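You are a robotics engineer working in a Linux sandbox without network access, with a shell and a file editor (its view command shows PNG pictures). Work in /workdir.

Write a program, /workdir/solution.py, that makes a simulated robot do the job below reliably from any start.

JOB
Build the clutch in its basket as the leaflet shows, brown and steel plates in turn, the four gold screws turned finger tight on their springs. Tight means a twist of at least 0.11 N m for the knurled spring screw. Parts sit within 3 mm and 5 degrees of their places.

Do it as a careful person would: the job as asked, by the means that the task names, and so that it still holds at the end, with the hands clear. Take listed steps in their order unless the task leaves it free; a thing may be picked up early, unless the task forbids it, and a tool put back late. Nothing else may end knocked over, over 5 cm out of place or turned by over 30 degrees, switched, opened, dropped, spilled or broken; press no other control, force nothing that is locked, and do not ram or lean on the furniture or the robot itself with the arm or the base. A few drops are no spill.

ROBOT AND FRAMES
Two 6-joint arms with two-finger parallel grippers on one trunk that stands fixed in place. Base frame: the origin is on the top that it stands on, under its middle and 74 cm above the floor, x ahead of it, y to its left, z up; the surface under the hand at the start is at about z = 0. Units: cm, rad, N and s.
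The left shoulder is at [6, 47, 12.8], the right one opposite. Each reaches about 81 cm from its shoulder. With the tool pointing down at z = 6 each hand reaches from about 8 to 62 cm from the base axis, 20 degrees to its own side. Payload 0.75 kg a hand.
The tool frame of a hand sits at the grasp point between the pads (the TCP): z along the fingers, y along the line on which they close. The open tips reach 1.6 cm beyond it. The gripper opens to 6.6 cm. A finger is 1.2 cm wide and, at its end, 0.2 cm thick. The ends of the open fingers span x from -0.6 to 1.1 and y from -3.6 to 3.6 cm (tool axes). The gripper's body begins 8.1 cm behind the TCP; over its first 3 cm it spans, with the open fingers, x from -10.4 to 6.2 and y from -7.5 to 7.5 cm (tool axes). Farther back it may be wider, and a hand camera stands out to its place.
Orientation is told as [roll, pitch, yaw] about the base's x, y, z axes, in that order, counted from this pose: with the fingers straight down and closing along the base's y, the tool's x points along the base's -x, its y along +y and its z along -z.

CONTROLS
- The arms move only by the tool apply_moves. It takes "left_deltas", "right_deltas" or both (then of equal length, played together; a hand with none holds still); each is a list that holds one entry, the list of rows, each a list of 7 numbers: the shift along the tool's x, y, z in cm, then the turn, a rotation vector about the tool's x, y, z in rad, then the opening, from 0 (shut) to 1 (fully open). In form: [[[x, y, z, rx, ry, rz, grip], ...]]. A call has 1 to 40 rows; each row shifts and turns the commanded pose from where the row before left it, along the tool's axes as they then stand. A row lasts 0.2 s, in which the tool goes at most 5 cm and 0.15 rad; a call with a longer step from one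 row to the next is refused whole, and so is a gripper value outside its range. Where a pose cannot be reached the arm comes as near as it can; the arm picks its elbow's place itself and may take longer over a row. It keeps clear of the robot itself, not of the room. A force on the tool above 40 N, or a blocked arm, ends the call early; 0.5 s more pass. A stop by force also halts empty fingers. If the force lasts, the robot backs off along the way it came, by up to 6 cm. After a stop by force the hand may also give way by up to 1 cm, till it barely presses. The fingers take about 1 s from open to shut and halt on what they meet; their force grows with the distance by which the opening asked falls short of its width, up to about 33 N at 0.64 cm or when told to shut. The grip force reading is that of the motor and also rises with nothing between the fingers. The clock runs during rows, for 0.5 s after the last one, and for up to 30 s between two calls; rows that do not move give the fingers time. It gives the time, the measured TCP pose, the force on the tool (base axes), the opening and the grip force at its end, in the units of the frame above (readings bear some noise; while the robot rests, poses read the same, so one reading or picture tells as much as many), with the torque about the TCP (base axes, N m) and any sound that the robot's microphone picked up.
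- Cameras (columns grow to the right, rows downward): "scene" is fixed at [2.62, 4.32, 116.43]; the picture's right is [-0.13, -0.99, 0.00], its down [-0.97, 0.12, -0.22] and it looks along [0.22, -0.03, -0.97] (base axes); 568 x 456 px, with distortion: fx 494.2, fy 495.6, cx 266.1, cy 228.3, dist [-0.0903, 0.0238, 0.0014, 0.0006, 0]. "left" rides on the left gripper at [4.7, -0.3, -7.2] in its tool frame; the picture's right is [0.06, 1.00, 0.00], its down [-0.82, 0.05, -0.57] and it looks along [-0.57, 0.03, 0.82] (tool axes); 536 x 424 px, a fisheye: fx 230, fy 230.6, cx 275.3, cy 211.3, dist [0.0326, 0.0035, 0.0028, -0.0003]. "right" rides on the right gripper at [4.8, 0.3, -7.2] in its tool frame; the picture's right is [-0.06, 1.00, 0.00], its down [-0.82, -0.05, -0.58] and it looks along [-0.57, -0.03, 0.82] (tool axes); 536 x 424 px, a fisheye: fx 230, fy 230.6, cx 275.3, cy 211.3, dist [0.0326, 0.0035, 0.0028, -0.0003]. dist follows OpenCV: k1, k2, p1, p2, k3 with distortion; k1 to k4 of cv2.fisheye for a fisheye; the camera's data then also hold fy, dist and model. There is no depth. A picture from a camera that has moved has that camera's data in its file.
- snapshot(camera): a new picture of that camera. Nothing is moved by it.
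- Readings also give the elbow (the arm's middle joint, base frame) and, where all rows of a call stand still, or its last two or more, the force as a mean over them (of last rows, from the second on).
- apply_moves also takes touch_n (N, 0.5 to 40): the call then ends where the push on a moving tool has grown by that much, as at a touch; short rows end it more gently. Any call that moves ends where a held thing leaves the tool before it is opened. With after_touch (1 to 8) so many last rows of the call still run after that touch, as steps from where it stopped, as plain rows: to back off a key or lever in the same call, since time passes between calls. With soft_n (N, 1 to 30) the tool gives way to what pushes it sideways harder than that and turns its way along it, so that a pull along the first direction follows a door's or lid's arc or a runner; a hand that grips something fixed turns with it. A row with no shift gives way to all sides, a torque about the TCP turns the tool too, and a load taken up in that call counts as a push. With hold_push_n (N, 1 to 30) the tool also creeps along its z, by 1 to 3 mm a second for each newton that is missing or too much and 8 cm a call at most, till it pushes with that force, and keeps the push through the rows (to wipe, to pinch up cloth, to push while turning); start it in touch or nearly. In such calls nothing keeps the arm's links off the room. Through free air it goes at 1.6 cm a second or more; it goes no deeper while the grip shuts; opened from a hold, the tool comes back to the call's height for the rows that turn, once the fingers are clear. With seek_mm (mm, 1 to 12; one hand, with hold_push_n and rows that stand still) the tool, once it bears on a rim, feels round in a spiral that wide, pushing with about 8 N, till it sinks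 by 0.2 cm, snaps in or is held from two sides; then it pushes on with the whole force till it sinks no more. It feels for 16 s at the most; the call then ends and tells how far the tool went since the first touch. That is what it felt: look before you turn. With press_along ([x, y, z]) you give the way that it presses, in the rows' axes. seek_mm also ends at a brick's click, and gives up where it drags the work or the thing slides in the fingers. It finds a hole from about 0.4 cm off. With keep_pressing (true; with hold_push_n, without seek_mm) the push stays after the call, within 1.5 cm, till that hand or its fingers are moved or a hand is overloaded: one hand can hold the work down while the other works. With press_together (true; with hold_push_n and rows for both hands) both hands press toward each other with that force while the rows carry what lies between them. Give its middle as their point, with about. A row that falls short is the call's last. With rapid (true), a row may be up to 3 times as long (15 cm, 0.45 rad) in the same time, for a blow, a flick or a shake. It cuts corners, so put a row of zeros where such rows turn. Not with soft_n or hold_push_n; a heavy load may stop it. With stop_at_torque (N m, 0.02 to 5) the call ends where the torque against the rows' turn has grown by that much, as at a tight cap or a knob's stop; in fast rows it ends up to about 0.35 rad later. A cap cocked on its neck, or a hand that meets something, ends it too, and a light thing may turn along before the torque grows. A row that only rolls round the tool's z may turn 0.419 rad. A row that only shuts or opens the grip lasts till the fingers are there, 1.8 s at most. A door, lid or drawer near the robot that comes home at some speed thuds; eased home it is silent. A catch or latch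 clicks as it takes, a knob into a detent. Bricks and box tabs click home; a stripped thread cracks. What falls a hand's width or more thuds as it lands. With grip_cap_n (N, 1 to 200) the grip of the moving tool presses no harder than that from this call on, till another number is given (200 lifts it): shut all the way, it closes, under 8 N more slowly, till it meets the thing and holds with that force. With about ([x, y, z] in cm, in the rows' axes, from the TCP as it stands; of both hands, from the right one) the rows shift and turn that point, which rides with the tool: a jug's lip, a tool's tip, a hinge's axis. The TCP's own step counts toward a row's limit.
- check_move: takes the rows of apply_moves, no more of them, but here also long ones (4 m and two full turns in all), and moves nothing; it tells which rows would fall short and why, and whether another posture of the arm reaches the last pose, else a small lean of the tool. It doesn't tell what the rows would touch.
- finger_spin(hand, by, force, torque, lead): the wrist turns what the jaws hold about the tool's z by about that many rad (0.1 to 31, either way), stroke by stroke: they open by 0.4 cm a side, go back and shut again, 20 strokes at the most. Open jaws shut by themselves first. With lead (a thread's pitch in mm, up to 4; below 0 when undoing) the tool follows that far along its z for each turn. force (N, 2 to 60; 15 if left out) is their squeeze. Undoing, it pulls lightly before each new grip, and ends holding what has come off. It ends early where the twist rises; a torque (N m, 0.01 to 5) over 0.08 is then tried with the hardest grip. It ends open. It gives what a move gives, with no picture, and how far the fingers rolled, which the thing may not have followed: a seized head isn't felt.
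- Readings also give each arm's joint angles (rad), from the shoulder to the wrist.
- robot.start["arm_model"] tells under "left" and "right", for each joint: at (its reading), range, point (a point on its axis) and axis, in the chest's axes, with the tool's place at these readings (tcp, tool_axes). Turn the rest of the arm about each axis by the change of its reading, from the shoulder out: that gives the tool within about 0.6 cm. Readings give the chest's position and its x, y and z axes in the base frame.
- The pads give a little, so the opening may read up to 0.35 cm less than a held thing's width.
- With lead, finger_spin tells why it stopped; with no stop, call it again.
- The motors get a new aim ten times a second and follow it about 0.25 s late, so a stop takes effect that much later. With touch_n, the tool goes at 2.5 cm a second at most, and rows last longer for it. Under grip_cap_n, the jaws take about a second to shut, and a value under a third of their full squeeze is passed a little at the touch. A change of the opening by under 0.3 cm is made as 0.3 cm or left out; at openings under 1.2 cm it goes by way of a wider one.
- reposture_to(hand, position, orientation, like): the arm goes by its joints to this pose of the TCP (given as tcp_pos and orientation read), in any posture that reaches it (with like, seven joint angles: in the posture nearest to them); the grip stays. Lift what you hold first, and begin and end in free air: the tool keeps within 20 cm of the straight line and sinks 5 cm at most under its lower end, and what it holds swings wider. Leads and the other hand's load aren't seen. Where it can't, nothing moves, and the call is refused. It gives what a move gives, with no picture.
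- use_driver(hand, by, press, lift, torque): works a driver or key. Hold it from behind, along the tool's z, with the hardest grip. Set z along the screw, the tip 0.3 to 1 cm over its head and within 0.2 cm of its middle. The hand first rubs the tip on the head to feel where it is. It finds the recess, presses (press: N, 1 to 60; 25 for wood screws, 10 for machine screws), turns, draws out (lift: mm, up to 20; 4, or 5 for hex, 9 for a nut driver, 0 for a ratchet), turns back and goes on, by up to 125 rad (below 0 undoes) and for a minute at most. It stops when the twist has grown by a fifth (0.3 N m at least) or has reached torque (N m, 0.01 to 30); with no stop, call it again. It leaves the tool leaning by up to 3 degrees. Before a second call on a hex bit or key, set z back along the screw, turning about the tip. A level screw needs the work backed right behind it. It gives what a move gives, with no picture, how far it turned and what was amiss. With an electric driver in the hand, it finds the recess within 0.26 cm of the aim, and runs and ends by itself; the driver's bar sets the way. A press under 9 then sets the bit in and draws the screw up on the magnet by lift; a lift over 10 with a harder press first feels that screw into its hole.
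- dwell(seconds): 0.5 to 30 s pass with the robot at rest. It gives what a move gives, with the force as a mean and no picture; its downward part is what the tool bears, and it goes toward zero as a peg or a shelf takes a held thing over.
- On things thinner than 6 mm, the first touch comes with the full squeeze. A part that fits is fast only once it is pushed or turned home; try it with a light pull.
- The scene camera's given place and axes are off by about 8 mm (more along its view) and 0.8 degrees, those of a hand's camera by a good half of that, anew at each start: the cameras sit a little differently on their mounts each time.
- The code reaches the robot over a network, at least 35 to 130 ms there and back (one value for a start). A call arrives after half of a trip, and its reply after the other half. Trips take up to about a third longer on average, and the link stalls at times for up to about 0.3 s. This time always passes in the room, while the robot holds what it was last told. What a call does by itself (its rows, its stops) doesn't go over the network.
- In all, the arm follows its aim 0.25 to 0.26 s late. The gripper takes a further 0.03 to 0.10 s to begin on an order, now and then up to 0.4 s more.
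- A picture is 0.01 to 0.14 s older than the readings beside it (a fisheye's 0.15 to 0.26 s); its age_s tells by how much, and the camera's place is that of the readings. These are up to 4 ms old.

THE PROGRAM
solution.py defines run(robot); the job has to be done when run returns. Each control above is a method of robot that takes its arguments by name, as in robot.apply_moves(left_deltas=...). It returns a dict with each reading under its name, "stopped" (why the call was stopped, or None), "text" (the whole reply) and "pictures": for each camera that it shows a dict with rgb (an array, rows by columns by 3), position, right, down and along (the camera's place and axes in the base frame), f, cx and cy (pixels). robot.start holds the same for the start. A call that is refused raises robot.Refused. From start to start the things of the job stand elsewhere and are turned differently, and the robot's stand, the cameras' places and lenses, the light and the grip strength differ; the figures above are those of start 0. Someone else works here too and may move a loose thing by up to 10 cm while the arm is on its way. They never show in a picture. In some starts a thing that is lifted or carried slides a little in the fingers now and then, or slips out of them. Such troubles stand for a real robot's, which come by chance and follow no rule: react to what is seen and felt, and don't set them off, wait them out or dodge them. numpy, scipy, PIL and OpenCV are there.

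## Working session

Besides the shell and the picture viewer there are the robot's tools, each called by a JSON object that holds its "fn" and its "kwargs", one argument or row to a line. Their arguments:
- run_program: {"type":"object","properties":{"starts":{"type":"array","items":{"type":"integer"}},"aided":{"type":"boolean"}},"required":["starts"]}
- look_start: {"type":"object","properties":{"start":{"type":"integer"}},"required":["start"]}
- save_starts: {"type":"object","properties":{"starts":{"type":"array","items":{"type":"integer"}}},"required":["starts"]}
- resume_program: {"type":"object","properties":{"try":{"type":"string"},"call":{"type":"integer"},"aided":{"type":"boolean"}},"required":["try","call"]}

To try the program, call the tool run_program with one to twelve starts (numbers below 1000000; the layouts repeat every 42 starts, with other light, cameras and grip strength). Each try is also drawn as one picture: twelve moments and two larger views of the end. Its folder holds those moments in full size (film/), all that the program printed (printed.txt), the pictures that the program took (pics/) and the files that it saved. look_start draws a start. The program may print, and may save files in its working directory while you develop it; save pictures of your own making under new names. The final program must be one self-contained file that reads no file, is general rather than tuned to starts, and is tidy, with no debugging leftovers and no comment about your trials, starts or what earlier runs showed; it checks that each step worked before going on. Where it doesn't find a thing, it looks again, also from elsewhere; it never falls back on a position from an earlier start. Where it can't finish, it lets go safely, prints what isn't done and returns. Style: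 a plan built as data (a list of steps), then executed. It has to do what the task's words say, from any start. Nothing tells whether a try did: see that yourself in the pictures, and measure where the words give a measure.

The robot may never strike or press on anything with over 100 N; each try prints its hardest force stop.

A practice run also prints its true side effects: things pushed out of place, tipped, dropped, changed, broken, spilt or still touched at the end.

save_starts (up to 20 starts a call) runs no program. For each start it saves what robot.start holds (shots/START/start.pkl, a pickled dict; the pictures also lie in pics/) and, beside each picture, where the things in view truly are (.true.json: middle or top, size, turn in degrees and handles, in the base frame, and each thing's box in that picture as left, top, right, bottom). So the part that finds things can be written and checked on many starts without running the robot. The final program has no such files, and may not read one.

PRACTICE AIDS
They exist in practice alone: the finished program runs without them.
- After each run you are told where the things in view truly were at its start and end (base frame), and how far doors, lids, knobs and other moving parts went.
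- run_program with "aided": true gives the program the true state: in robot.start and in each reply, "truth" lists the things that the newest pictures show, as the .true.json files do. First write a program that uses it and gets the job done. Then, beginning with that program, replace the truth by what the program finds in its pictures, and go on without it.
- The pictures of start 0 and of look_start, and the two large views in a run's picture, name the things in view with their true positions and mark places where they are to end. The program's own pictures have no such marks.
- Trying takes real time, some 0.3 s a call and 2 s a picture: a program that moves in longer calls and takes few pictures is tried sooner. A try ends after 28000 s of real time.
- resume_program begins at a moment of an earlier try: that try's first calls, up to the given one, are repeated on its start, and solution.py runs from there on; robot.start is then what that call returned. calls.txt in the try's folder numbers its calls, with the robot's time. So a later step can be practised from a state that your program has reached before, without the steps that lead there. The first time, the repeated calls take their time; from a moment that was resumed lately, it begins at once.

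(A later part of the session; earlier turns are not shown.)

```bash
cd /workdir; ls; wc -l src/*.py dev/*.py; cat src/30_arm.py
```

```text
dev
pics
runs
shots
solution.py
src
start0
   123 src/00_geometry.py
   173 src/10_camera.py
    62 src/15_colours.py
   176 src/20_shapes.py
    73 src/21_hand.py
   158 src/22_parts.py
    91 src/25_clutch.py
   279 src/30_arm.py
    73 src/40_calibration.py
   195 src/45_finding.py
   123 src/50_world.py
   166 src/55_lookout.py
   196 src/60_planning.py
   193 src/70_skills.py
   109 src/80_building.py
    28 src/90_plan.py
    35 dev/ba0.py
    27 dev/base.py
     7 dev/build.py
    21 dev/calib1.py
    55 dev/calib2.py
     7 dev/calib3.py
    30 dev/cam.py
    27 dev/colours.py
    49 dev/dims.py
    56 dev/dims2.py
    36 dev/dims3.py
    21 dev/fing.py
    42 dev/fing2.py
    17 dev/fing3.py
    18 dev/fing4.py
    21 dev/fric.py
   114 dev/geo.py
    52 dev/geo2.py
    27 dev/kin.py
    69 dev/lib.py
    13 dev/mkstate.py
    14 dev/mont.py
    28 dev/rec.py
    15 dev/steps.py
     2 dev/sub.py
    15 dev/t.py
    14 dev/t2.py
     7 dev/t3.py
    14 dev/t4.py
    10 dev/t5.py
    17 dev/t6.py
    26 dev/tplan.py
    14 dev/truth.py
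    12 dev/view.py
    43 dev/x1.py
    17 dev/x2.py
    24 dev/x3.py
    37 dev/x4.py
    53 dev/x5.py
    28 dev/x6.py
    25 dev/x7.py
    21 dev/xbase.py
     8 dev/xexp.py
    87 dev/xl.py
    21 dev/xr.py
    24 dev/xs.py
  3538 total
# ---------------------------------------------------------------- the arms

JOINTS = [0, 1, 3, 4, 5, 6]
LEVERS = np.array([50, 50, 45, 20, 22, 11])
SMOOTH_JOINTS = [1, 3, 4, 5]


def angle_about(axis, a, b):
    return np.arctan2(axis @ cross(a, b), a @ b - (a @ axis) * (b @ axis))


class Linkage:
    """An arm's ideal geometry: waist, shoulder, elbow and a ball wrist."""

    def __init__(self, model, chest):
        self.rest = np.array(model["at"])[JOINTS]
        self.limits = np.array(model["range"])[JOINTS]
        self.points = carry(chest, np.array(model["point"])[JOINTS])
        self.axes = unit(np.array(model["axis"])[JOINTS]) @ chest[:3, :3].T
        self.rest_tool = chest @ frame(squared_up(np.array(model["tool_axes"], float).T), model["tcp"])

    def links(self, angles):
        moved = [np.eye(4)]
        for point, axis, angle in zip(self.points, self.axes, angles - self.rest):
            turn = rot(axis * angle)
            moved.append(moved[-1] @ frame(turn, point - turn @ point))
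        return moved[1:]

    def tool(self, angles):
        return self.links(angles)[-1] @ self.rest_tool

    def forearm(self, angles):
        return carry(self.links(angles)[2], np.linspace(self.points[2], self.points[4], 6))

    def stretch(self, angles):
        """The wrist's level distance from the shoulder."""
        return np.hypot(*(self.forearm(angles)[-1] - self.points[1])[:2])

    def solve(self, pose):
        """Joint angles for a tool pose, elbow up and wrist bent down; None beyond the reach."""
        waist, lift, bend, twist, pitch, roll = self.axes
        shoulder, elbow, wrist = self.points[[1, 2, 4]]
        motion = pose @ inverse(self.rest_tool)
        goal, upper, fore = carry(motion, wrist) - shoulder, elbow - shoulder, wrist - elbow
        cosine = (goal @ goal - upper @ upper - fore @ fore) / (2 * np.sqrt((upper @ upper) * (fore @ fore)))
        if abs(cosine) > 1:
            return None
        first = angle_about(waist, wrist - shoulder, goal)
        third = np.arccos(cosine) - angle_about(bend, upper, fore)
        second = angle_about(lift, upper + rot(bend * third) @ fore, rot(-waist * first) @ goal)
        left = (rot(waist * first) @ rot(lift * second) @ rot(bend * third)).T @ motion[:3, :3]
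        fifth = np.arccos(np.clip(-twist @ left @ roll, -1, 1)) - np.arccos(-twist @ roll)
        fifth *= np.sign(angle_about(pitch, -twist, roll))
        fourth = angle_about(twist, rot(pitch * fifth) @ roll, left @ roll)
        sixth = angle_about(roll, pitch, (rot(twist * fourth) @ rot(pitch * fifth)).T @ left @ pitch)
        return wrapped(self.rest + np.array([first, second, third, fourth, fifth, sixth]))


class Arm:
    """One arm: where its hand truly is, and how to bring it somewhere in spite of the joints' friction."""
    ERROR_SIZES = np.r_[0.03, 0.012, 0.012, 0.06, 0.05, 0.06, 2.0, 2.0, 0.3, 0.008, 0.008, 0.008, 0.06, 0.06, 0.08, 0.004, 0.004, 0.004]

    def __init__(self, robot, side):
        self.robot, self.side = robot, side
        start = robot.start
        chest = frame(squared_up(np.array(start["chest axes"], float).T), start["chest position"])
        self.linkage = Linkage(start["arm_model"][side], chest)
        self.set_errors(np.zeros(18))
        self.note(start)
        self.aim = self.angles.copy()
        self.sag = np.zeros(6)
        self.friction = np.array([0.003, 0.010, 0.010, 0.003, 0.003, 0.004])
        self.felt_at = self.linkage.stretch(self.angles)
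        self.grip = 1.0
        self.white = np.ones(3)
        self.load = self.held = self.grasped = None
        self.attempts = 0
        self.mount = camera_mount(start["pictures"][side], self.linkage.tool(self.angles), self.opening)

    def set_errors(self, errors):
        """Offsets of the joints' readings, of the arm's foot and of the fingers."""
        self.errors = errors
        foot = frame(at=self.linkage.points[0])
        self.foot = foot @ nudge(errors[6:12]) @ inverse(foot)
        self.hand = nudge(errors[12:])

    def reading(self, name):
        return np.array(self.reply[f"{self.side}_{name}"], float)

    def note(self, reply):
        """Take in a reply; the tool's pose tells the joint angles more finely than their own readings."""
        self.reply = reply
        coarse = self.reading("joint angles")[JOINTS]
        fine = self.linkage.solve(frame(Rotation.from_euler("xyz", self.reading("orientation")).as_matrix() @ DOWN, self.reading("tcp_pos")))
        self.angles = fine if fine is not None and np.abs(fine - coarse).max() < 0.03 else coarse
        self.opening = float(self.reading("grip_width"))

    def tool_at(self, angles):
        return self.foot @ self.linkage.tool(angles + self.errors[:6]) @ self.hand

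    @property
    def tool(self):
        return self.tool_at(self.angles)

    @property
    def shoulder(self):
        return carry(self.foot, self.linkage.points[1])

    def bearing(self, point):
        return np.arctan2(*(point[:2] - self.shoulder[:2])[::-1])

    def range_to(self, point):
        return np.hypot(*(point[:2] - self.shoulder[:2]))

    def hull(self, angles):
        """Forearm, hand and load as balls."""
        hand = fingers(max(self.opening, self.grip * FULL_OPENING), ROUGH_FINGER) + HAND_BODY
        if self.load:
            hand += self.load.shape.hull.moved(self.held)
        return hand.moved(self.tool_at(angles)) + Balls.at(self.linkage.forearm(angles), 4.5).moved(self.foot)

    def solve(self, pose):
        """The joints' readings at a true tool pose, or None where the arm cannot work well."""
        angles = self.linkage.solve(inverse(self.foot) @ pose @ inverse(self.hand))
        if angles is None:
            return None
        angles = wrapped(angles - self.errors[:6])
        low, high = self.linkage.limits.T
        fits = np.all((angles > low + 0.06) & (angles < high - 0.06)) and angles[2] > 0.4 and angles[4] > 0.25
        return angles if fits else None

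    def strain(self, pose):
        """How awkward a tool pose is for the arm; infinite where it is out of reach."""
        angles = self.solve(pose)
        if angles is None:
            return np.inf
        _, lift, bend, twist, pitch, roll = angles
        near_ends = [0.9 - bend, bend - 2.4, 0.7 - pitch, pitch - 1.95, abs(roll) - 2.6, abs(twist) - 2.5, -1.4 - lift]
        return 12 * np.sum(np.maximum(near_ends, 0) ** 2) + 0.25 * twist ** 2 + 0.04 * roll ** 2

    def view_from(self, picture):
        view = View(picture, self.tool @ self.mount, self.white)
        view.angles = self.angles
        mask_hand(view, self.tool, self.opening)
        return view

    def look(self):
        return self.view_from(self.robot.snapshot(camera=self.side)["pictures"][self.side])

    def look_pose(self, target, azimuth, slant, distance, aside=0.0):
        """The tool pose that has a point in the free part of the picture."""
        axes = hand_axes(azimuth, slant)
        return frame(axes, target - axes @ (self.mount[:3, 3] + distance * unit(np.array([-0.12, aside, 1]))))

    def send(self, rows, **options):
        self.note(self.robot.apply_moves(**{self.side + "_deltas": [[[*map(float, row), self.grip] for row in rows]]}, **options))
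        return self.reply["stopped"]

    def play(self, aims, pause=2):
        """Command a series of joint angles, one row each."""
        poses = [self.linkage.tool(angles) for angles in (self.aim, *aims)]
        rows = [difference(a, b) for a, b in zip(poses, poses[1:])] + [np.zeros(6)] * pause
        for first in range(0, len(rows), 40):
            stopped = self.send(rows[first:first + 40])
            if stopped:
                self.aim = self.angles.copy()
                raise Stopped(f"the {self.side} arm was stopped: {stopped}")
        self.aim = np.array(aims[-1])

    def follow(self, path, pace=4.0):
        """Go through joint postures, leading each joint by its friction; pace is in cm a row."""
        friction = self.friction * [1, (self.linkage.stretch(path[-1]) + 3) / (self.felt_at + 3), 1, 1, 1, 1]
        first, began, aims, last, lead = self.angles, self.angles, [], self.angles, np.zeros(6)
        for angles in path:
            lead = friction * np.sign(angles - last) * (np.abs(angles - last) > 0.0006)
            before, after = aims[-1] if aims else self.aim, angles + self.sag + lead
            taken_up = last + self.sag + lead
            if np.abs(taken_up - before).max() > 0.004 and np.abs(after - taken_up).max() > 0.02:
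                aims += self.spaced(before, taken_up, 4.0)
            aims += self.spaced(aims[-1] if aims else self.aim, after, pace)
            began, last = last, angles
        self.play(aims)
        lag = self.aim - self.angles
        moved = (self.angles - began) * np.sign(lead) > 0.002
        gain = np.where(np.abs(last - first) > 0.08, 1.0, 0.5)
        self.sag = np.where(moved, self.sag + gain * (lag - lead - self.sag), np.clip(self.sag, lag - friction, lag + friction))
        if np.abs(self.sag).max() > 0.09:
            self.aim, self.sag = self.angles.copy(), np.zeros(6)
            raise Stopped(f"the {self.side} arm fell short of its aim")

    def spaced(self, a, b, pace):
        rough = [self.linkage.tool(a + (b - a) * share) for share in np.linspace(0, 1, 7)]
        steps = np.array([difference(p, q) for p, q in zip(rough, rough[1:])])
        longest = max(np.linalg.norm(steps[:, :3], axis=1).max() / pace, np.linalg.norm(steps[:, 3:], axis=1).max() / min(0.13, 0.06 * pace))
        count = max(1, int(np.ceil(6 * longest)))
        return [a + (b - a) * (k + 1) / count for k in range(count)]

    def line_to(self, pose):
        """Postures along the straight way to a pose, or None where a part of it is out of reach."""
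        start = self.tool
        step = difference(start, pose)
        count = int(np.ceil(max(np.linalg.norm(step[:3]) / 1.5, np.linalg.norm(step[3:]) / 0.12, 1e-3)))
        path = [self.solve(blend(start, pose, (k + 1) / count)) for k in range(count)]
        if any(angles is None for angles in path) or np.abs(np.diff([self.angles, *path], axis=0)).max() > 0.8:
            return None
        return path

    def creep_to(self, pose, point):
        """A short way by shoulder and wrist alone, which is truer; None where it would tilt the tool too much."""
        axis = self.held[:3, 2] if self.load and self.load.shape.folds else Z

        def misses(angles):
            tool = self.tool_at(angles)
            return np.r_[carry(tool, point) - carry(pose, point), 5 * difference(pose, tool)[3:] @ axis]

        angles = self.angles.copy()
        for _ in range(3):
            miss = misses(angles)
            slopes = np.stack([(misses(angles + step) - miss) / 1e-5 for step in 1e-5 * np.eye(6)[SMOOTH_JOINTS]], 1)
            angles[SMOOTH_JOINTS] -= np.linalg.solve(slopes.T @ slopes + np.eye(4), slopes.T @ miss)
        tilt = np.linalg.norm(difference(pose, self.tool_at(angles))[3:])
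        return [angles] if tilt < 0.028 and np.linalg.norm(misses(angles)) < 0.02 else None

    def miss(self, pose, points=TIP, height=0.5):
        """How far points of the tool are from their places in a pose; height is what their height counts."""
        off = np.atleast_2d(carry(self.tool, points) - carry(pose, points))
        tilt = np.linalg.norm(difference(pose, self.tool)[3:])
        return np.hypot(np.hypot(off[:, 0], off[:, 1]).max(), height * off[:, 2].mean()) + 5 * max(0.0, tilt - 0.032)

    def move(self, pose, within=0.3, tries=3, pace=2.0, points=TIP, height=0.5):
        """Go straight to a pose and correct until the readings show it; tells whether they do."""
        for attempt in range(tries):
            if self.miss(pose, points, height) <= within:
                return True
            path = (self.miss(pose, points, 1) < 1.2 and self.creep_to(pose, np.atleast_2d(points).mean(0))) or self.line_to(pose)
            if path is None:
                raise Trouble(f"the {self.side} arm cannot reach a pose")
            self.follow(path, pace if attempt == 0 else 0.5)
        return self.miss(pose, points, height) <= within

    def press(self, force, **options):
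        """Feel downward until the hand pushes with a force."""
        self.send([np.zeros(6)] * 4, hold_push_n=force, press_along=[float(x) for x in -self.tool[2, :3]], **options)
        self.aim = self.angles + self.sag

    def roll(self, by, about):
        """Turn the hand round an axis along its fingers; gives the torque that remains against it."""
        count = int(abs(by) / 0.4) + 1
        stopped = self.send([np.r_[0, 0, 0, 0, 0, by / count]] * count + [np.zeros(6)] * 2, about=[float(x) for x in about])
        pivot = frame(at=about)
        self.aim = self.linkage.solve(self.linkage.tool(self.aim) @ pivot @ yawed(by) @ inverse(pivot))
        if stopped or self.aim is None:
            self.aim = self.angles.copy()
            raise Stopped(f"the {self.side} hand was stopped while turning: {stopped}")
        return -np.sign(by) * self.reading("torque") @ self.tool[:3, 2]

    def set_opening(self, width, **options):
        self.grip = float(np.clip(width / FULL_OPENING, 0, 1))
        self.send([np.zeros(6)], **options)

    def shut(self, squeeze):
        self.set_opening(0, grip_cap_n=squeeze)
        self.send([np.zeros(6)] * 2)

    def let_go(self, by):
        self.set_opening(self.opening + by)
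        self.send([np.zeros(6)] * 2)
        self.load = self.held = self.grasped = None

    def feel_friction(self):
        """Rock all joints to and fro: their lag tells the friction and the sag."""
        middle, lags = self.aim.copy(), []
        for side in (1, -1, 1, -1):
            goal = middle + 0.035 * side
            self.play([self.aim + (goal - self.aim) * share for share in (0.4, 0.7, 0.9, 1.0)])
            lags.append(self.aim - self.angles)
        forth, back = lags[2], (lags[1] + lags[3]) / 2
        self.friction = np.clip(0.85 * (forth - back) / 2, 0.0, 0.025)
        self.sag, self.felt_at = (forth + back) / 2, self.linkage.stretch(self.angles)
```

```bash
cd /workdir; cat src/00_geometry.py src/50_world.py
```

```text
"""Build the clutch pack: five plates, the lifter, the pressure plate, four springs and four screws.

The arms' readings are only roughly true, so every grasp and every insertion is steered by
fitting models of the parts to the hand cameras' pictures. Units: cm, rad, N.
"""
from collections import Counter
from dataclasses import dataclass, replace
from functools import cache
from itertools import islice, product

import cv2
import numpy as np
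from scipy import ndimage
from scipy.optimize import least_squares
from scipy.spatial.distance import cdist
from scipy.spatial.transform import Rotation

X, Y, Z = np.eye(3)


class Trouble(Exception):
    """A step did not work out."""


class Stopped(Trouble):
    """The robot ended a move early."""


# ---------------------------------------------------------------- poses (4 x 4 matrices)

def rot(vector):
    return cv2.Rodrigues(np.asarray(vector, float))[0]


def rotvec(matrix):
    skew = np.array([matrix[2, 1] - matrix[1, 2], matrix[0, 2] - matrix[2, 0], matrix[1, 0] - matrix[0, 1]]) / 2
    sine, cosine = np.sqrt(skew @ skew), (np.trace(matrix) - 1) / 2
    if cosine < -0.9:
        return Rotation.from_matrix(matrix).as_rotvec()
    return skew * (np.arctan2(sine, cosine) / sine if sine > 1e-12 else 1.0)


def cross(a, b):
    return np.array([a[1] * b[2] - a[2] * b[1], a[2] * b[0] - a[0] * b[2], a[0] * b[1] - a[1] * b[0]])


def frame(axes=None, at=(0, 0, 0)):
    pose = np.eye(4)
    pose[:3, 3] = at
    if axes is not None:
        pose[:3, :3] = axes
    return pose


def shift(x, y, z):
    return frame(at=(x, y, z))


def yawed(angle):
    return frame(rot(angle * Z))


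def inverse(pose):
    return frame(pose[:3, :3].T, -pose[:3, :3].T @ pose[:3, 3])


def carry(pose, points):
    return np.asarray(points, float) @ pose[:3, :3].T + pose[:3, 3]


def nudge(six):
    return frame(rot(six[3:]), six[:3])


def difference(a, b):
    """Shift and turn from pose a to pose b, in the axes of a."""
    step = inverse(a) @ b
    return np.r_[step[:3, 3], rotvec(step[:3, :3])]


def blend(a, b, share):
    return a @ nudge(difference(a, b) * share)


def unit(vectors):
    return vectors / (np.linalg.norm(vectors, axis=-1, keepdims=True) + 1e-12)


def lattice(xs, ys, zs):
    return np.stack(np.meshgrid(xs, ys, zs, indexing="ij"), -1).astype(float)


def squared_up(matrix):
    u, _, v = np.linalg.svd(matrix)
    return u @ v


def heading(pose):
    return np.arctan2(pose[1, 0], pose[0, 0])


def lean(pose):
    """Angle between the pose's z and the vertical."""
    return np.arccos(np.clip(pose[2, 2], -1, 1))


def apart(a, b):
    """Level distance between two poses."""
    return np.hypot(*(a[:2, 3] - b[:2, 3]))


def wrapped(angle, period=2 * np.pi):
    return (angle + period / 2) % period - period / 2


def turn_onto(a, b):
    """The least rotation that takes unit vector a to unit vector b."""
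    axis = np.cross(a, b)
    if np.linalg.norm(axis) < 1e-9:
        axis = np.cross(a, X if abs(a[0]) < 0.9 else Y)
    return rot(unit(axis) * np.arccos(np.clip(a @ b, -1, 1)))


# ---------------------------------------------------------------- what is on the table, and ways between it

class World:
    def __init__(self, arms, parts):
        self.clutch, self.parts, self.mirages = None, parts, {part: [] for part in parts}
        self.fixtures = [Thing(MAST, np.eye(4))] + [Thing(ARM_FOOT, shift(*arm.shoulder[:2], 0)) for arm in arms]
        self.forbidden, self.built, self.loose = [], [], []

    @property
    def standing(self):
        return ([self.clutch] if self.clutch else []) + self.fixtures + self.built

    @property
    def things(self):
        return self.standing + self.loose

    def missing(self, part):
        return self.parts.count(part) - sum(thing.shape is part for thing in self.built + self.loose)

    def besides(self, thing):
        return [other for other in self.things if other is not thing]

    def keep_out(self, height, behind):
        """Until the table has been looked over, count it as covered to a height, and as high as the leaflet from some x on."""
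        covered = Shape(Block((0, 0, 0), (100, 100, height)), Block((behind + 50, 0, 0), (50, 100, LEAFLET.TOP)))
        self.forbidden = [Thing(OFF_LIMITS, np.eye(4)), Thing(covered, np.eye(4))]

    def gaps(self, balls, skip=None, extra=(), floor=0.0):
        """The balls' distances from the floor (first row) and from each thing that is near."""
        rows = [balls.centres[:, 2] - balls.radii - floor]
        for thing in (*self.things, *self.forbidden, *extra):
            near = np.linalg.norm(balls.centres - thing.pose[:3, 3], axis=1) - balls.radii < thing.shape.size + 6
            if thing is not skip and near.any():
                rows.append(np.full(len(near), 6.0))
                rows[-1][near] = thing.distance(balls.centres[near]) - balls.radii[near]
        return np.array(rows)


class Rig:
    """Both arms, moving through the room without touching anything."""
    CRUISE, CLUTTER = 13.0, 2.5

    def __init__(self, robot, parts):
        self.robot = robot
        self.arms = [Arm(robot, side) for side in ("right", "left")]
        self.world = World(self.arms, parts)
        self.dice = np.random.default_rng(0)

    def other(self, arm):
        return self.arms[arm is self.arms[0]]

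    def other_body(self, arm):
        other = self.other(arm)
        return Thing(Shape(other.hull(other.angles)), np.eye(4))

    def room_at(self, arm, postures):
        hulls = [arm.hull(angles) for angles in postures]
        balls = Balls(np.vstack([hull.centres for hull in hulls]), np.concatenate([hull.radii for hull in hulls]))
        return self.world.gaps(balls, extra=[self.other_body(arm)], floor=self.CLUTTER).min(0).reshape(len(hulls), -1).min(1)

    @staticmethod
    def raised(arm, pose, by):
        """A pose higher up, drawn in toward the shoulder as far as the arm needs it."""
        inward = -rot(arm.bearing(pose[:3, 3]) * Z) @ X
        poses = (frame(at=by * Z + back * inward) @ pose for back in np.arange(0, 16, 0.5))
        return next((pose for pose in poses if arm.solve(pose) is not None), None)

    def ways(self, arm, goal):
        """Ways to a posture, the plainest first."""
        def above(angles):
            pose = self.raised(arm, arm.tool_at(angles), max(2.0, self.CRUISE - np.min(arm.hull(angles).centres[:, 2])))
            return [] if pose is None else [arm.solve(pose)]

        def drawn_in(angles, height):
            bearing = arm.bearing(arm.tool_at(angles)[:3, 3])
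            home = arm.solve(frame(hand_axes(bearing), arm.shoulder * [1, 1, 0] + rot(bearing * Z) @ [27, 0, height]))
            return [] if home is None else [np.r_[home[:5], angles[5]]]

        leave, arrive = above(arm.angles), above(goal)
        yield from ([goal], leave + [goal], arrive + [goal], leave + arrive + [goal])
        for height in (24, 16, 30):
            for first, last in (([], []), (leave, []), ([], arrive), (leave, arrive)):
                yield first + drawn_in(arm.angles, height) + drawn_in(goal, height) + last + [goal]
        for count in range(240):
            via = arm.angles + (goal - arm.angles) * self.dice.random(6) + 0.25 * self.dice.normal(size=6)
            if arm.strain(arm.tool_at(via)) < 6:
                yield leave * (count % 4 > 1) + [via] + arrive * (count % 2) + [goal]

    def travel(self, arm, pose):
        goal = arm.solve(pose)
        if goal is None:
            raise Trouble(f"the {arm.side} arm cannot reach a pose")
        best, best_lack = None, 1.5
        for count, way in enumerate(self.ways(arm, goal)):
            stops = [arm.angles, *way]
            postures = np.vstack([np.linspace(a, b, 2 + int(np.linalg.norm((b - a) * LEVERS) / 2)) for a, b in zip(stops, stops[1:])])
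            gone = np.r_[0, np.cumsum(np.linalg.norm(np.diff(postures, axis=0) * LEVERS, axis=1))]
            room = self.room_at(arm, postures)
            wanted = np.minimum(2.8, np.minimum(room[0] + 0.15 * gone, room[-1] + 0.15 * (gone[-1] - gone)) - 0.2)
            lack = np.max(wanted - room)
            if lack < best_lack and room.min() > min(0.3, room[0] - 0.1, room[-1] - 0.1):
                best, best_lack = way, lack
            if best_lack <= 0.01 * count:
                break
        if best is None:
            raise Trouble(f"the {arm.side} arm finds no free way")
        arm.follow(best, 3.0 if arm.load else 4.0)

    def park(self, arm):
        outward = np.sign(arm.shoulder[1]) * 0.1
        pose = frame(hand_axes(outward), arm.shoulder * [1, 1, 0] + rot(outward * Z) @ [20, 0, 24])
        if arm.miss(pose) > 4:
            self.travel(arm, pose)

    def rise(self, arm, by):
        """Lift the hand straight up, as far as that goes, and on inward."""
        start = arm.tool
        straight = [height for height in np.arange(by, 0.4, -0.5) if arm.solve(shift(0, 0, height) @ start) is not None]
        if straight:
            arm.move(shift(0, 0, straight[0]) @ start, 0.2, 1, 1.2)
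        slanting = self.raised(arm, start, by)
        if (not straight or straight[0] < by - 0.1) and slanting is not None:
            arm.move(slanting, 0.2, 1, 1.2)
```

```bash
cd /workdir; cat src/70_skills.py
```

```text
# ---------------------------------------------------------------- handling the parts

class Handler(Planner):
    """Takes parts up, passes them on and lays them down."""

    def spot(self, arm, thing, doubt):
        """Bring a thing's pose up to date from the hand that is about to take it."""
        view = arm.look()
        fit = refit(view, thing, self.world.besides(thing), frame(at=thing.core), doubt, (12, 8, 5, 3, 2, 1.5))
        if fit.support + 2 * shadow_score([view], thing.shape, fit.pose) < 1.2:
            raise Trouble(f"the {thing.shape.name} is not where it was")
        thing.pose = fit.pose

    def grasp(self, thing, take):
        arm, part = take.arm, thing.shape
        goal = shift(0, 0, 0.15 * take.grip.on_table) @ thing.pose @ take.pose
        arm.move(backed(goal, 0.8), 0.15, 2, 1.2)
        arm.move(goal, 0.1, 4, 0.6, height=1)
        if take.grip.on_table:
            arm.press(3)
        arm.shut(part.squeeze)
        if arm.opening < 0.15 or abs(arm.opening + 0.15 - take.grip.width) > 0.5:
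            arm.set_opening(take.opening)
            raise Trouble(f"the fingers missed the {part.name}")
        held = inverse(arm.tool) @ thing.pose
        arm.load, arm.attempts = thing, 0
        arm.held = arm.grasped = shift(0, -carry(held @ take.pose, PAD)[1], 0) @ held

    def check_hold(self, arm, view):
        """Measure how the part sits in the fingers, where it may have slid or swung."""
        part = arm.load.shape
        if arm.opening < 0.15:
            raise Trouble(f"the {part.name} slipped out of the fingers")
        fit = fit_held(view, part, arm.grasped, 1, 1)
        if fit.support < part.clear_support:
            fit = max(fit, fit_held(view, part, arm.grasped, 4, 8), key=lambda other: other.support - 0.06 * (other is not fit))
        if fit.support < 0.4:
            raise Trouble(f"the {part.name} is not to be seen in the fingers")
        arm.held = inverse(arm.tool) @ fit.pose
        if np.abs(carry(arm.held, part.hull.centres) - carry(arm.grasped, part.hull.centres)).max() > 0.18:
            arm.grasped = arm.held

    def pick(self, thing, take):
        arm = take.arm
        self.use(arm)
        arm.set_opening(take.opening)
        self.travel(arm, backed(thing.pose @ take.pose, APPROACH))
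        self.spot(arm, thing, [0.4, 0.4, 0.12, 0.02, 0.02, 0.05])
        self.grasp(thing, take)
        self.world.loose.remove(thing)
        self.rise(arm, 4)
        self.check_hold(arm, arm.look())

    def hand_over(self, giver, pose, take):
        thing, taker = giver.load, take.arm
        self.travel(giver, pose @ inverse(giver.held))
        self.check_hold(giver, giver.look())
        thing.pose = giver.tool @ giver.held
        taker.set_opening(take.opening)
        self.travel(taker, backed(thing.pose @ take.pose, 6))
        for back, doubt in ((3, 0.4), (1, 0.2)):
            taker.move(backed(thing.pose @ take.pose, back), 0.2, 2)
            self.spot(taker, thing, [doubt] * 3 + [0.02] * 3)
        self.grasp(thing, take)
        giver.let_go(1.6)
        giver.move(backed(giver.tool, 6), 1, 1, 1.5)
        self.use(taker)
        self.check_hold(taker, taker.look())

    def put_down(self, arm, pose):
        thing = arm.load
        self.use(arm)
        self.travel(arm, backed(pose @ inverse(arm.held), APPROACH))
        self.check_hold(arm, arm.look())
        for height in (0.9, 0.1):
            arm.move(shift(0, 0, height) @ pose @ inverse(arm.held), 0.1, 3, 0.8, height=1)
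        thing.pose = pose
        arm.let_go(1.4)
        self.world.loose.append(thing)
        arm.move(backed(arm.tool, APPROACH), 1, 1, 1.2)

    def riders(self, thing):
        """The small parts that would be knocked if a plate were lifted."""
        sweep = lattice([0], [0], np.arange(0.5, 4, 0.2)).reshape(-1, 1, 3)
        return [other for other in self.world.loose if isinstance(thing.shape, Plate) and isinstance(other.shape, SmallPart)
                and thing.distance(other.rims - sweep).min() < 0.12]


class Fitter(Handler):
    """Puts the parts into the clutch."""

    def sight_clutch(self, view, *more):
        """The clutch's pose as this camera has it."""
        fit = fit_edges([view], outline_of(CLUTCH, [*self.world.built, *more]), self.world.clutch.pose, [0.3] * 3 + [0.01] * 3, (6, 4, 2, 1.5))
        if fit.support < 0.5:
            raise Trouble("the clutch does not show clearly")
        return fit.pose

    def sight_load(self, arm):
        view = arm.look()
        self.check_hold(arm, view)
        return self.sight_clutch(view, Thing(arm.load.shape, arm.tool @ arm.held))

    def lower(self, arm, step, turn):
        """Line the held part up over its guide and lower it; tells whether it has gone in."""
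        def go(z, within, tries):
            return arm.move(clutch @ step.at(z) @ turn @ inverse(arm.held), within, tries, 0.5, carry(arm.held, step.part.leads), 0.4)

        for _ in range(7):
            clutch = self.sight_load(arm)
            if go(step.entry + HOVER, step.play, 0):
                break
            go(step.entry + HOVER, 0.8 * step.play, 6)
        cost, way = self.placing(arm, step, inverse(arm.held), arm.opening, [turn])
        if way is None:
            raise Trouble(f"the {step.part.name} sits badly in the fingers")
        release = way[1]
        if not go(max(release, step.entry - 0.45), 0.14, 2) and release < step.entry - 0.45 or step.part is SCREW:
            arm.press(6, seek_mm=3)
        if (inverse(clutch) @ arm.tool @ arm.held)[2, 3] > step.entry - 0.2 > release + 0.2:
            return False
        if (inverse(clutch) @ arm.tool @ arm.held)[2, 3] > release + 0.2 and step.part is not SCREW:
            go(release, 0.15, 2)
        off = difference(self.sight_load(arm) @ step.at(release) @ turn, arm.tool @ arm.held)
        return np.hypot(*off[:2]) < 0.22 and off[2] < step.slack and np.hypot(*off[3:5]) < 0.12

    def settled(self, view, step, turn):
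        """Where the part has come to rest on its way to the seat, in the clutch's frame; None if it is not there."""
        clutch = self.sight_clutch(view, Thing(step.part, self.world.clutch.pose @ step.at(step.seat[2]) @ turn))
        others = [Thing(CLUTCH, clutch)] + [Thing(thing.shape, clutch @ inverse(self.world.clutch.pose) @ thing.pose) for thing in self.world.built]
        fits = [refit(view, thing, others, frame(at=thing.core), [0.08, 0.08, 0.3, 0.04, 0.04, 0.03], (5, 3, 2, 1.5))
                for thing in (Thing(step.part, clutch @ step.at(z) @ turn) for z in np.arange(step.seat[2], step.entry + 0.4, 0.4))]
        best = max(fits, key=lambda fit: fit.support + 0.08 * (fit is fits[0]))
        return inverse(clutch) @ best.pose if best.support > 0.45 else None

    def insert(self, arm, step, turn):
        thing, world = arm.load, self.world
        self.use(arm)
        self.travel(arm, world.clutch.pose @ step.at(step.over) @ turn @ inverse(arm.held))
        for _ in range(3):
            if self.lower(arm, step, turn):
                break
            self.rise(arm, step.entry + 1.2 - (arm.tool @ arm.held)[2, 3])
        else:
            raise Trouble(f"the {step.part.name} does not go in")
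        arm.let_go(LET_GO)
        self.rise(arm, 5)
        arm.set_opening(FULL_OPENING)
        rest = self.settled(arm.look(), step, turn)
        if rest is None:
            raise Trouble(f"the {step.part.name} is not in its place")
        thing.pose = world.clutch.pose @ rest
        if rest[2, 3] > step.seat[2] + 0.3 or np.sin(lean(rest)) > 0.09:
            world.loose.append(thing)
            raise Trouble(f"the {step.part.name} has not gone home")
        thing.pose = world.clutch.pose @ step.at(step.seat[2]) @ turn
        world.built.append(thing)

    def tighten(self, step):
        """Turn a screw stroke by stroke, till the fingers slip on it against more than the twist that is asked."""
        world = self.world
        screw = min((thing for thing in world.built if thing.shape is SCREW), key=lambda thing: apart(thing.pose, world.clutch.pose @ step.at(0)))
        axis = TIP * [1, 0, 0]

        def over_head(clutch, azimuth, tips):
            return frame(turn_onto(Z, clutch[:3, 2]) @ hand_axes(azimuth), carry(clutch @ step.at(tips), (0, 0, 0))) @ frame(at=-TIP)

        def wound_back(arm):
            angles = arm.solve(over_head(world.clutch.pose, arm.bearing(screw.core), screw.pose[2, 3]))
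            return arm.bearing(screw.core) + angles[5] + STROKE / 2

        arm = min(self.arms, key=lambda arm: arm.strain(over_head(world.clutch.pose, arm.bearing(screw.core), step.tight + 3)))
        self.use(arm)
        arm.set_opening(2.8)
        azimuth, twists, depth = wound_back(arm), [], 0.4
        self.travel(arm, over_head(world.clutch.pose, azimuth, screw.pose[2, 3] + 2.2))
        for stroke in range(16):
            clutch = self.sight_clutch(arm.look())
            arm.move(over_head(clutch, azimuth, screw.pose[2, 3] + depth), 0.1, 4, 0.7)
            arm.shut(SCREW.squeeze)
            if not 1.2 < arm.opening < 2.0:
                arm.set_opening(2.8)
                raise Trouble(f"the fingers missed {step.name}")
            twists.append(arm.roll(STROKE, axis))
            arm.let_go(1.3)
            screw.pose[2, 3] = max(step.tight, screw.pose[2, 3] - 0.1 * STROKE / (2 * np.pi))
            arm.move(over_head(clutch, azimuth - STROKE, screw.pose[2, 3] + 0.5), 0.25, 2, 0.7)
            free = arm.roll(-STROKE, axis)
            if twists[-1] - free > step.twist:
                break
        else:
            raise Trouble(f"{step.name} does not get tight")
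        self.rise(arm, 4)
```

```bash
cd /workdir; cat src/80_building.py src/90_plan.py
```

```text
# ---------------------------------------------------------------- working through the steps

class Builder(Fitter):
    MOST_SETBACKS = 8

    def __init__(self, robot, parts):
        super().__init__(robot, parts)
        self.failures = Counter()

    def fetch(self, step):
        """Pick up a part for the step, or else a part that is in its way."""
        world = self.world
        if not any(thing.shape is step.part for thing in world.loose):
            self.search(step.part)
        things = [thing for thing in world.loose if thing.shape is step.part]
        if not things:
            raise Trouble(f"no {step.part.name} is to be seen")
        thing = min(things, key=lambda thing: apart(thing.pose, world.clutch.pose) + 30 * len(self.riders(thing)) + 15 * self.failures[thing])
        if not self.examine(thing):
            return
        for rider in self.riders(thing):
            if not self.examine(rider):
                return
            if rider in self.riders(thing) and not self.failures[rider]:
                take = self.taking(rider, lambda arm, grip: 0.0 if any(True for _ in self.layings(arm, rider.shape, grip.pose, grip.width)) else np.inf)[1]
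                if take:
                    self.failures[rider] += 1
                    return self.pick(rider, take)
        self.failures[thing] += 1
        take = self.route(step, thing)[2]
        if take is None:
            raise Trouble(f"the {step.part.name} cannot be gripped where it lies")
        self.pick(thing, take)

    def pass_on(self, arm, step):
        """Bring the part in a hand one stage nearer to its seat; tells whether it is in."""
        part, grip_pose = arm.load.shape, inverse(arm.held)
        if part is step.part:
            cost, way = self.placing(arm, step, grip_pose, arm.opening)
            if cost < 10 + 4 * self.failures[arm.load] and arm.attempts < 2:
                arm.attempts += 1
                self.insert(arm, step, way[0])
                return True
            if isinstance(part, SmallPart) and grip_pose[2, 2] > -0.5:
                way = self.meeting(arm, grip_pose, arm.opening, self.final_grips(self.other(arm), step))[1]
                if way:
                    self.hand_over(arm, *way)
                    return False
            pose = self.laying(arm, step, grip_pose, arm.opening)
            if pose is not None:
                self.put_down(arm, pose)
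                return False
        self.put_aside(arm)
        return False

    def put_aside(self, arm):
        pose = next(self.layings(arm, arm.load.shape, inverse(arm.held), arm.opening), None)
        if pose is None:
            raise Trouble(f"there is no place for the {arm.load.shape.name}")
        self.put_down(arm, pose)

    def advance(self, step):
        """Do the next thing that the step needs; tells whether it is done."""
        if isinstance(step, Tighten):
            self.tighten(step)
            return True
        for arm in self.arms:
            if arm.load:
                return self.pass_on(arm, step)
        self.fetch(step)
        return False

    def recover(self):
        """Get the hands into free air, and find again what they have lost."""
        lost = []
        for arm in self.arms:
            arm.send([np.zeros(6)] * 3)
            if arm.load and arm.opening < 0.15:
                lost.append((arm.load.shape, carry(arm.tool, TIP)))
                arm.let_go(2)
            if self.room_at(arm, [arm.angles])[0] < 1.5:
                self.rise(arm, 4)
        for part, place in lost:
            self.search_near(part, place)

    def carry_out(self, step):
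        self.setbacks, troubled = 0, False
        for _ in range(40):
            try:
                if troubled:
                    troubled = False
                    self.recover()
                if self.advance(step):
                    return
            except (Trouble, self.robot.Refused) as trouble:
                self.setbacks, troubled = self.setbacks + 1, True
                print(f"{step.name}: {trouble}")
                if self.setbacks > self.MOST_SETBACKS:
                    break
        raise Trouble(f"gave up on {step.name}")

    def clear_hands(self):
        for arm in self.arms:
            for action in (self.put_aside if arm.load else None, self.park):
                try:
                    if action:
                        action(arm)
                except (Trouble, self.robot.Refused) as trouble:
                    print(f"clearing the {arm.side} hand: {trouble}")
# ---------------------------------------------------------------- the plan

RING_RELEASES = (6.5, 6.9, 7.2)
PLAN = [
    Insert("first brown plate", BROWN, (0, 0, 4.7), BASKET_TOP, RING_RELEASES, 0.1),
    Insert("first steel plate", STEEL, (0, 0, 5.0), BASKET_TOP, RING_RELEASES, 0.1),
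    Insert("second brown plate", BROWN, (0, 0, 5.2), BASKET_TOP, RING_RELEASES, 0.1),
    Insert("second steel plate", STEEL, (0, 0, 5.5), BASKET_TOP, RING_RELEASES, 0.1),
    Insert("third brown plate", BROWN, (0, 0, 5.7), BASKET_TOP, RING_RELEASES, 0.1),
    Insert("lifter", LIFTER, (0, 0, 4.6), SHAFT_TOP, (4.9, 5.2), 0.06),
    Insert("pressure plate", PRESSURE_PLATE, (0, 0, 6.0), POST_TOP, (6.3, 7.0, 7.6), 0.07),
    *(Insert(f"spring {k}", SPRING, (*post, 6.85), POST_TOP, (7.3, 7.8), 0.07) for k, post in enumerate(POSTS, 1)),
    *(step for k, post in enumerate(POSTS, 1) for step in (
        Insert(f"screw {k}", SCREW, (*post, 9.88), POST_TOP + 1.1, (9.88,), 0.06, 0.5, 0.18),
        Tighten(f"tightening screw {k}", post, 9.28, 0.13)))]


def run(robot):
    builder = Builder(robot, [step.part for step in PLAN if isinstance(step, Insert)])
    to_do = list(PLAN)
    try:
        builder.look_over()
        while to_do:
            builder.carry_out(to_do[0])
            to_do.pop(0)
    except (Trouble, robot.Refused) as trouble:
        print(f"Stopped: {trouble}. Not done: {', '.join(step.name for step in to_do)}.")
    builder.clear_hands()
```

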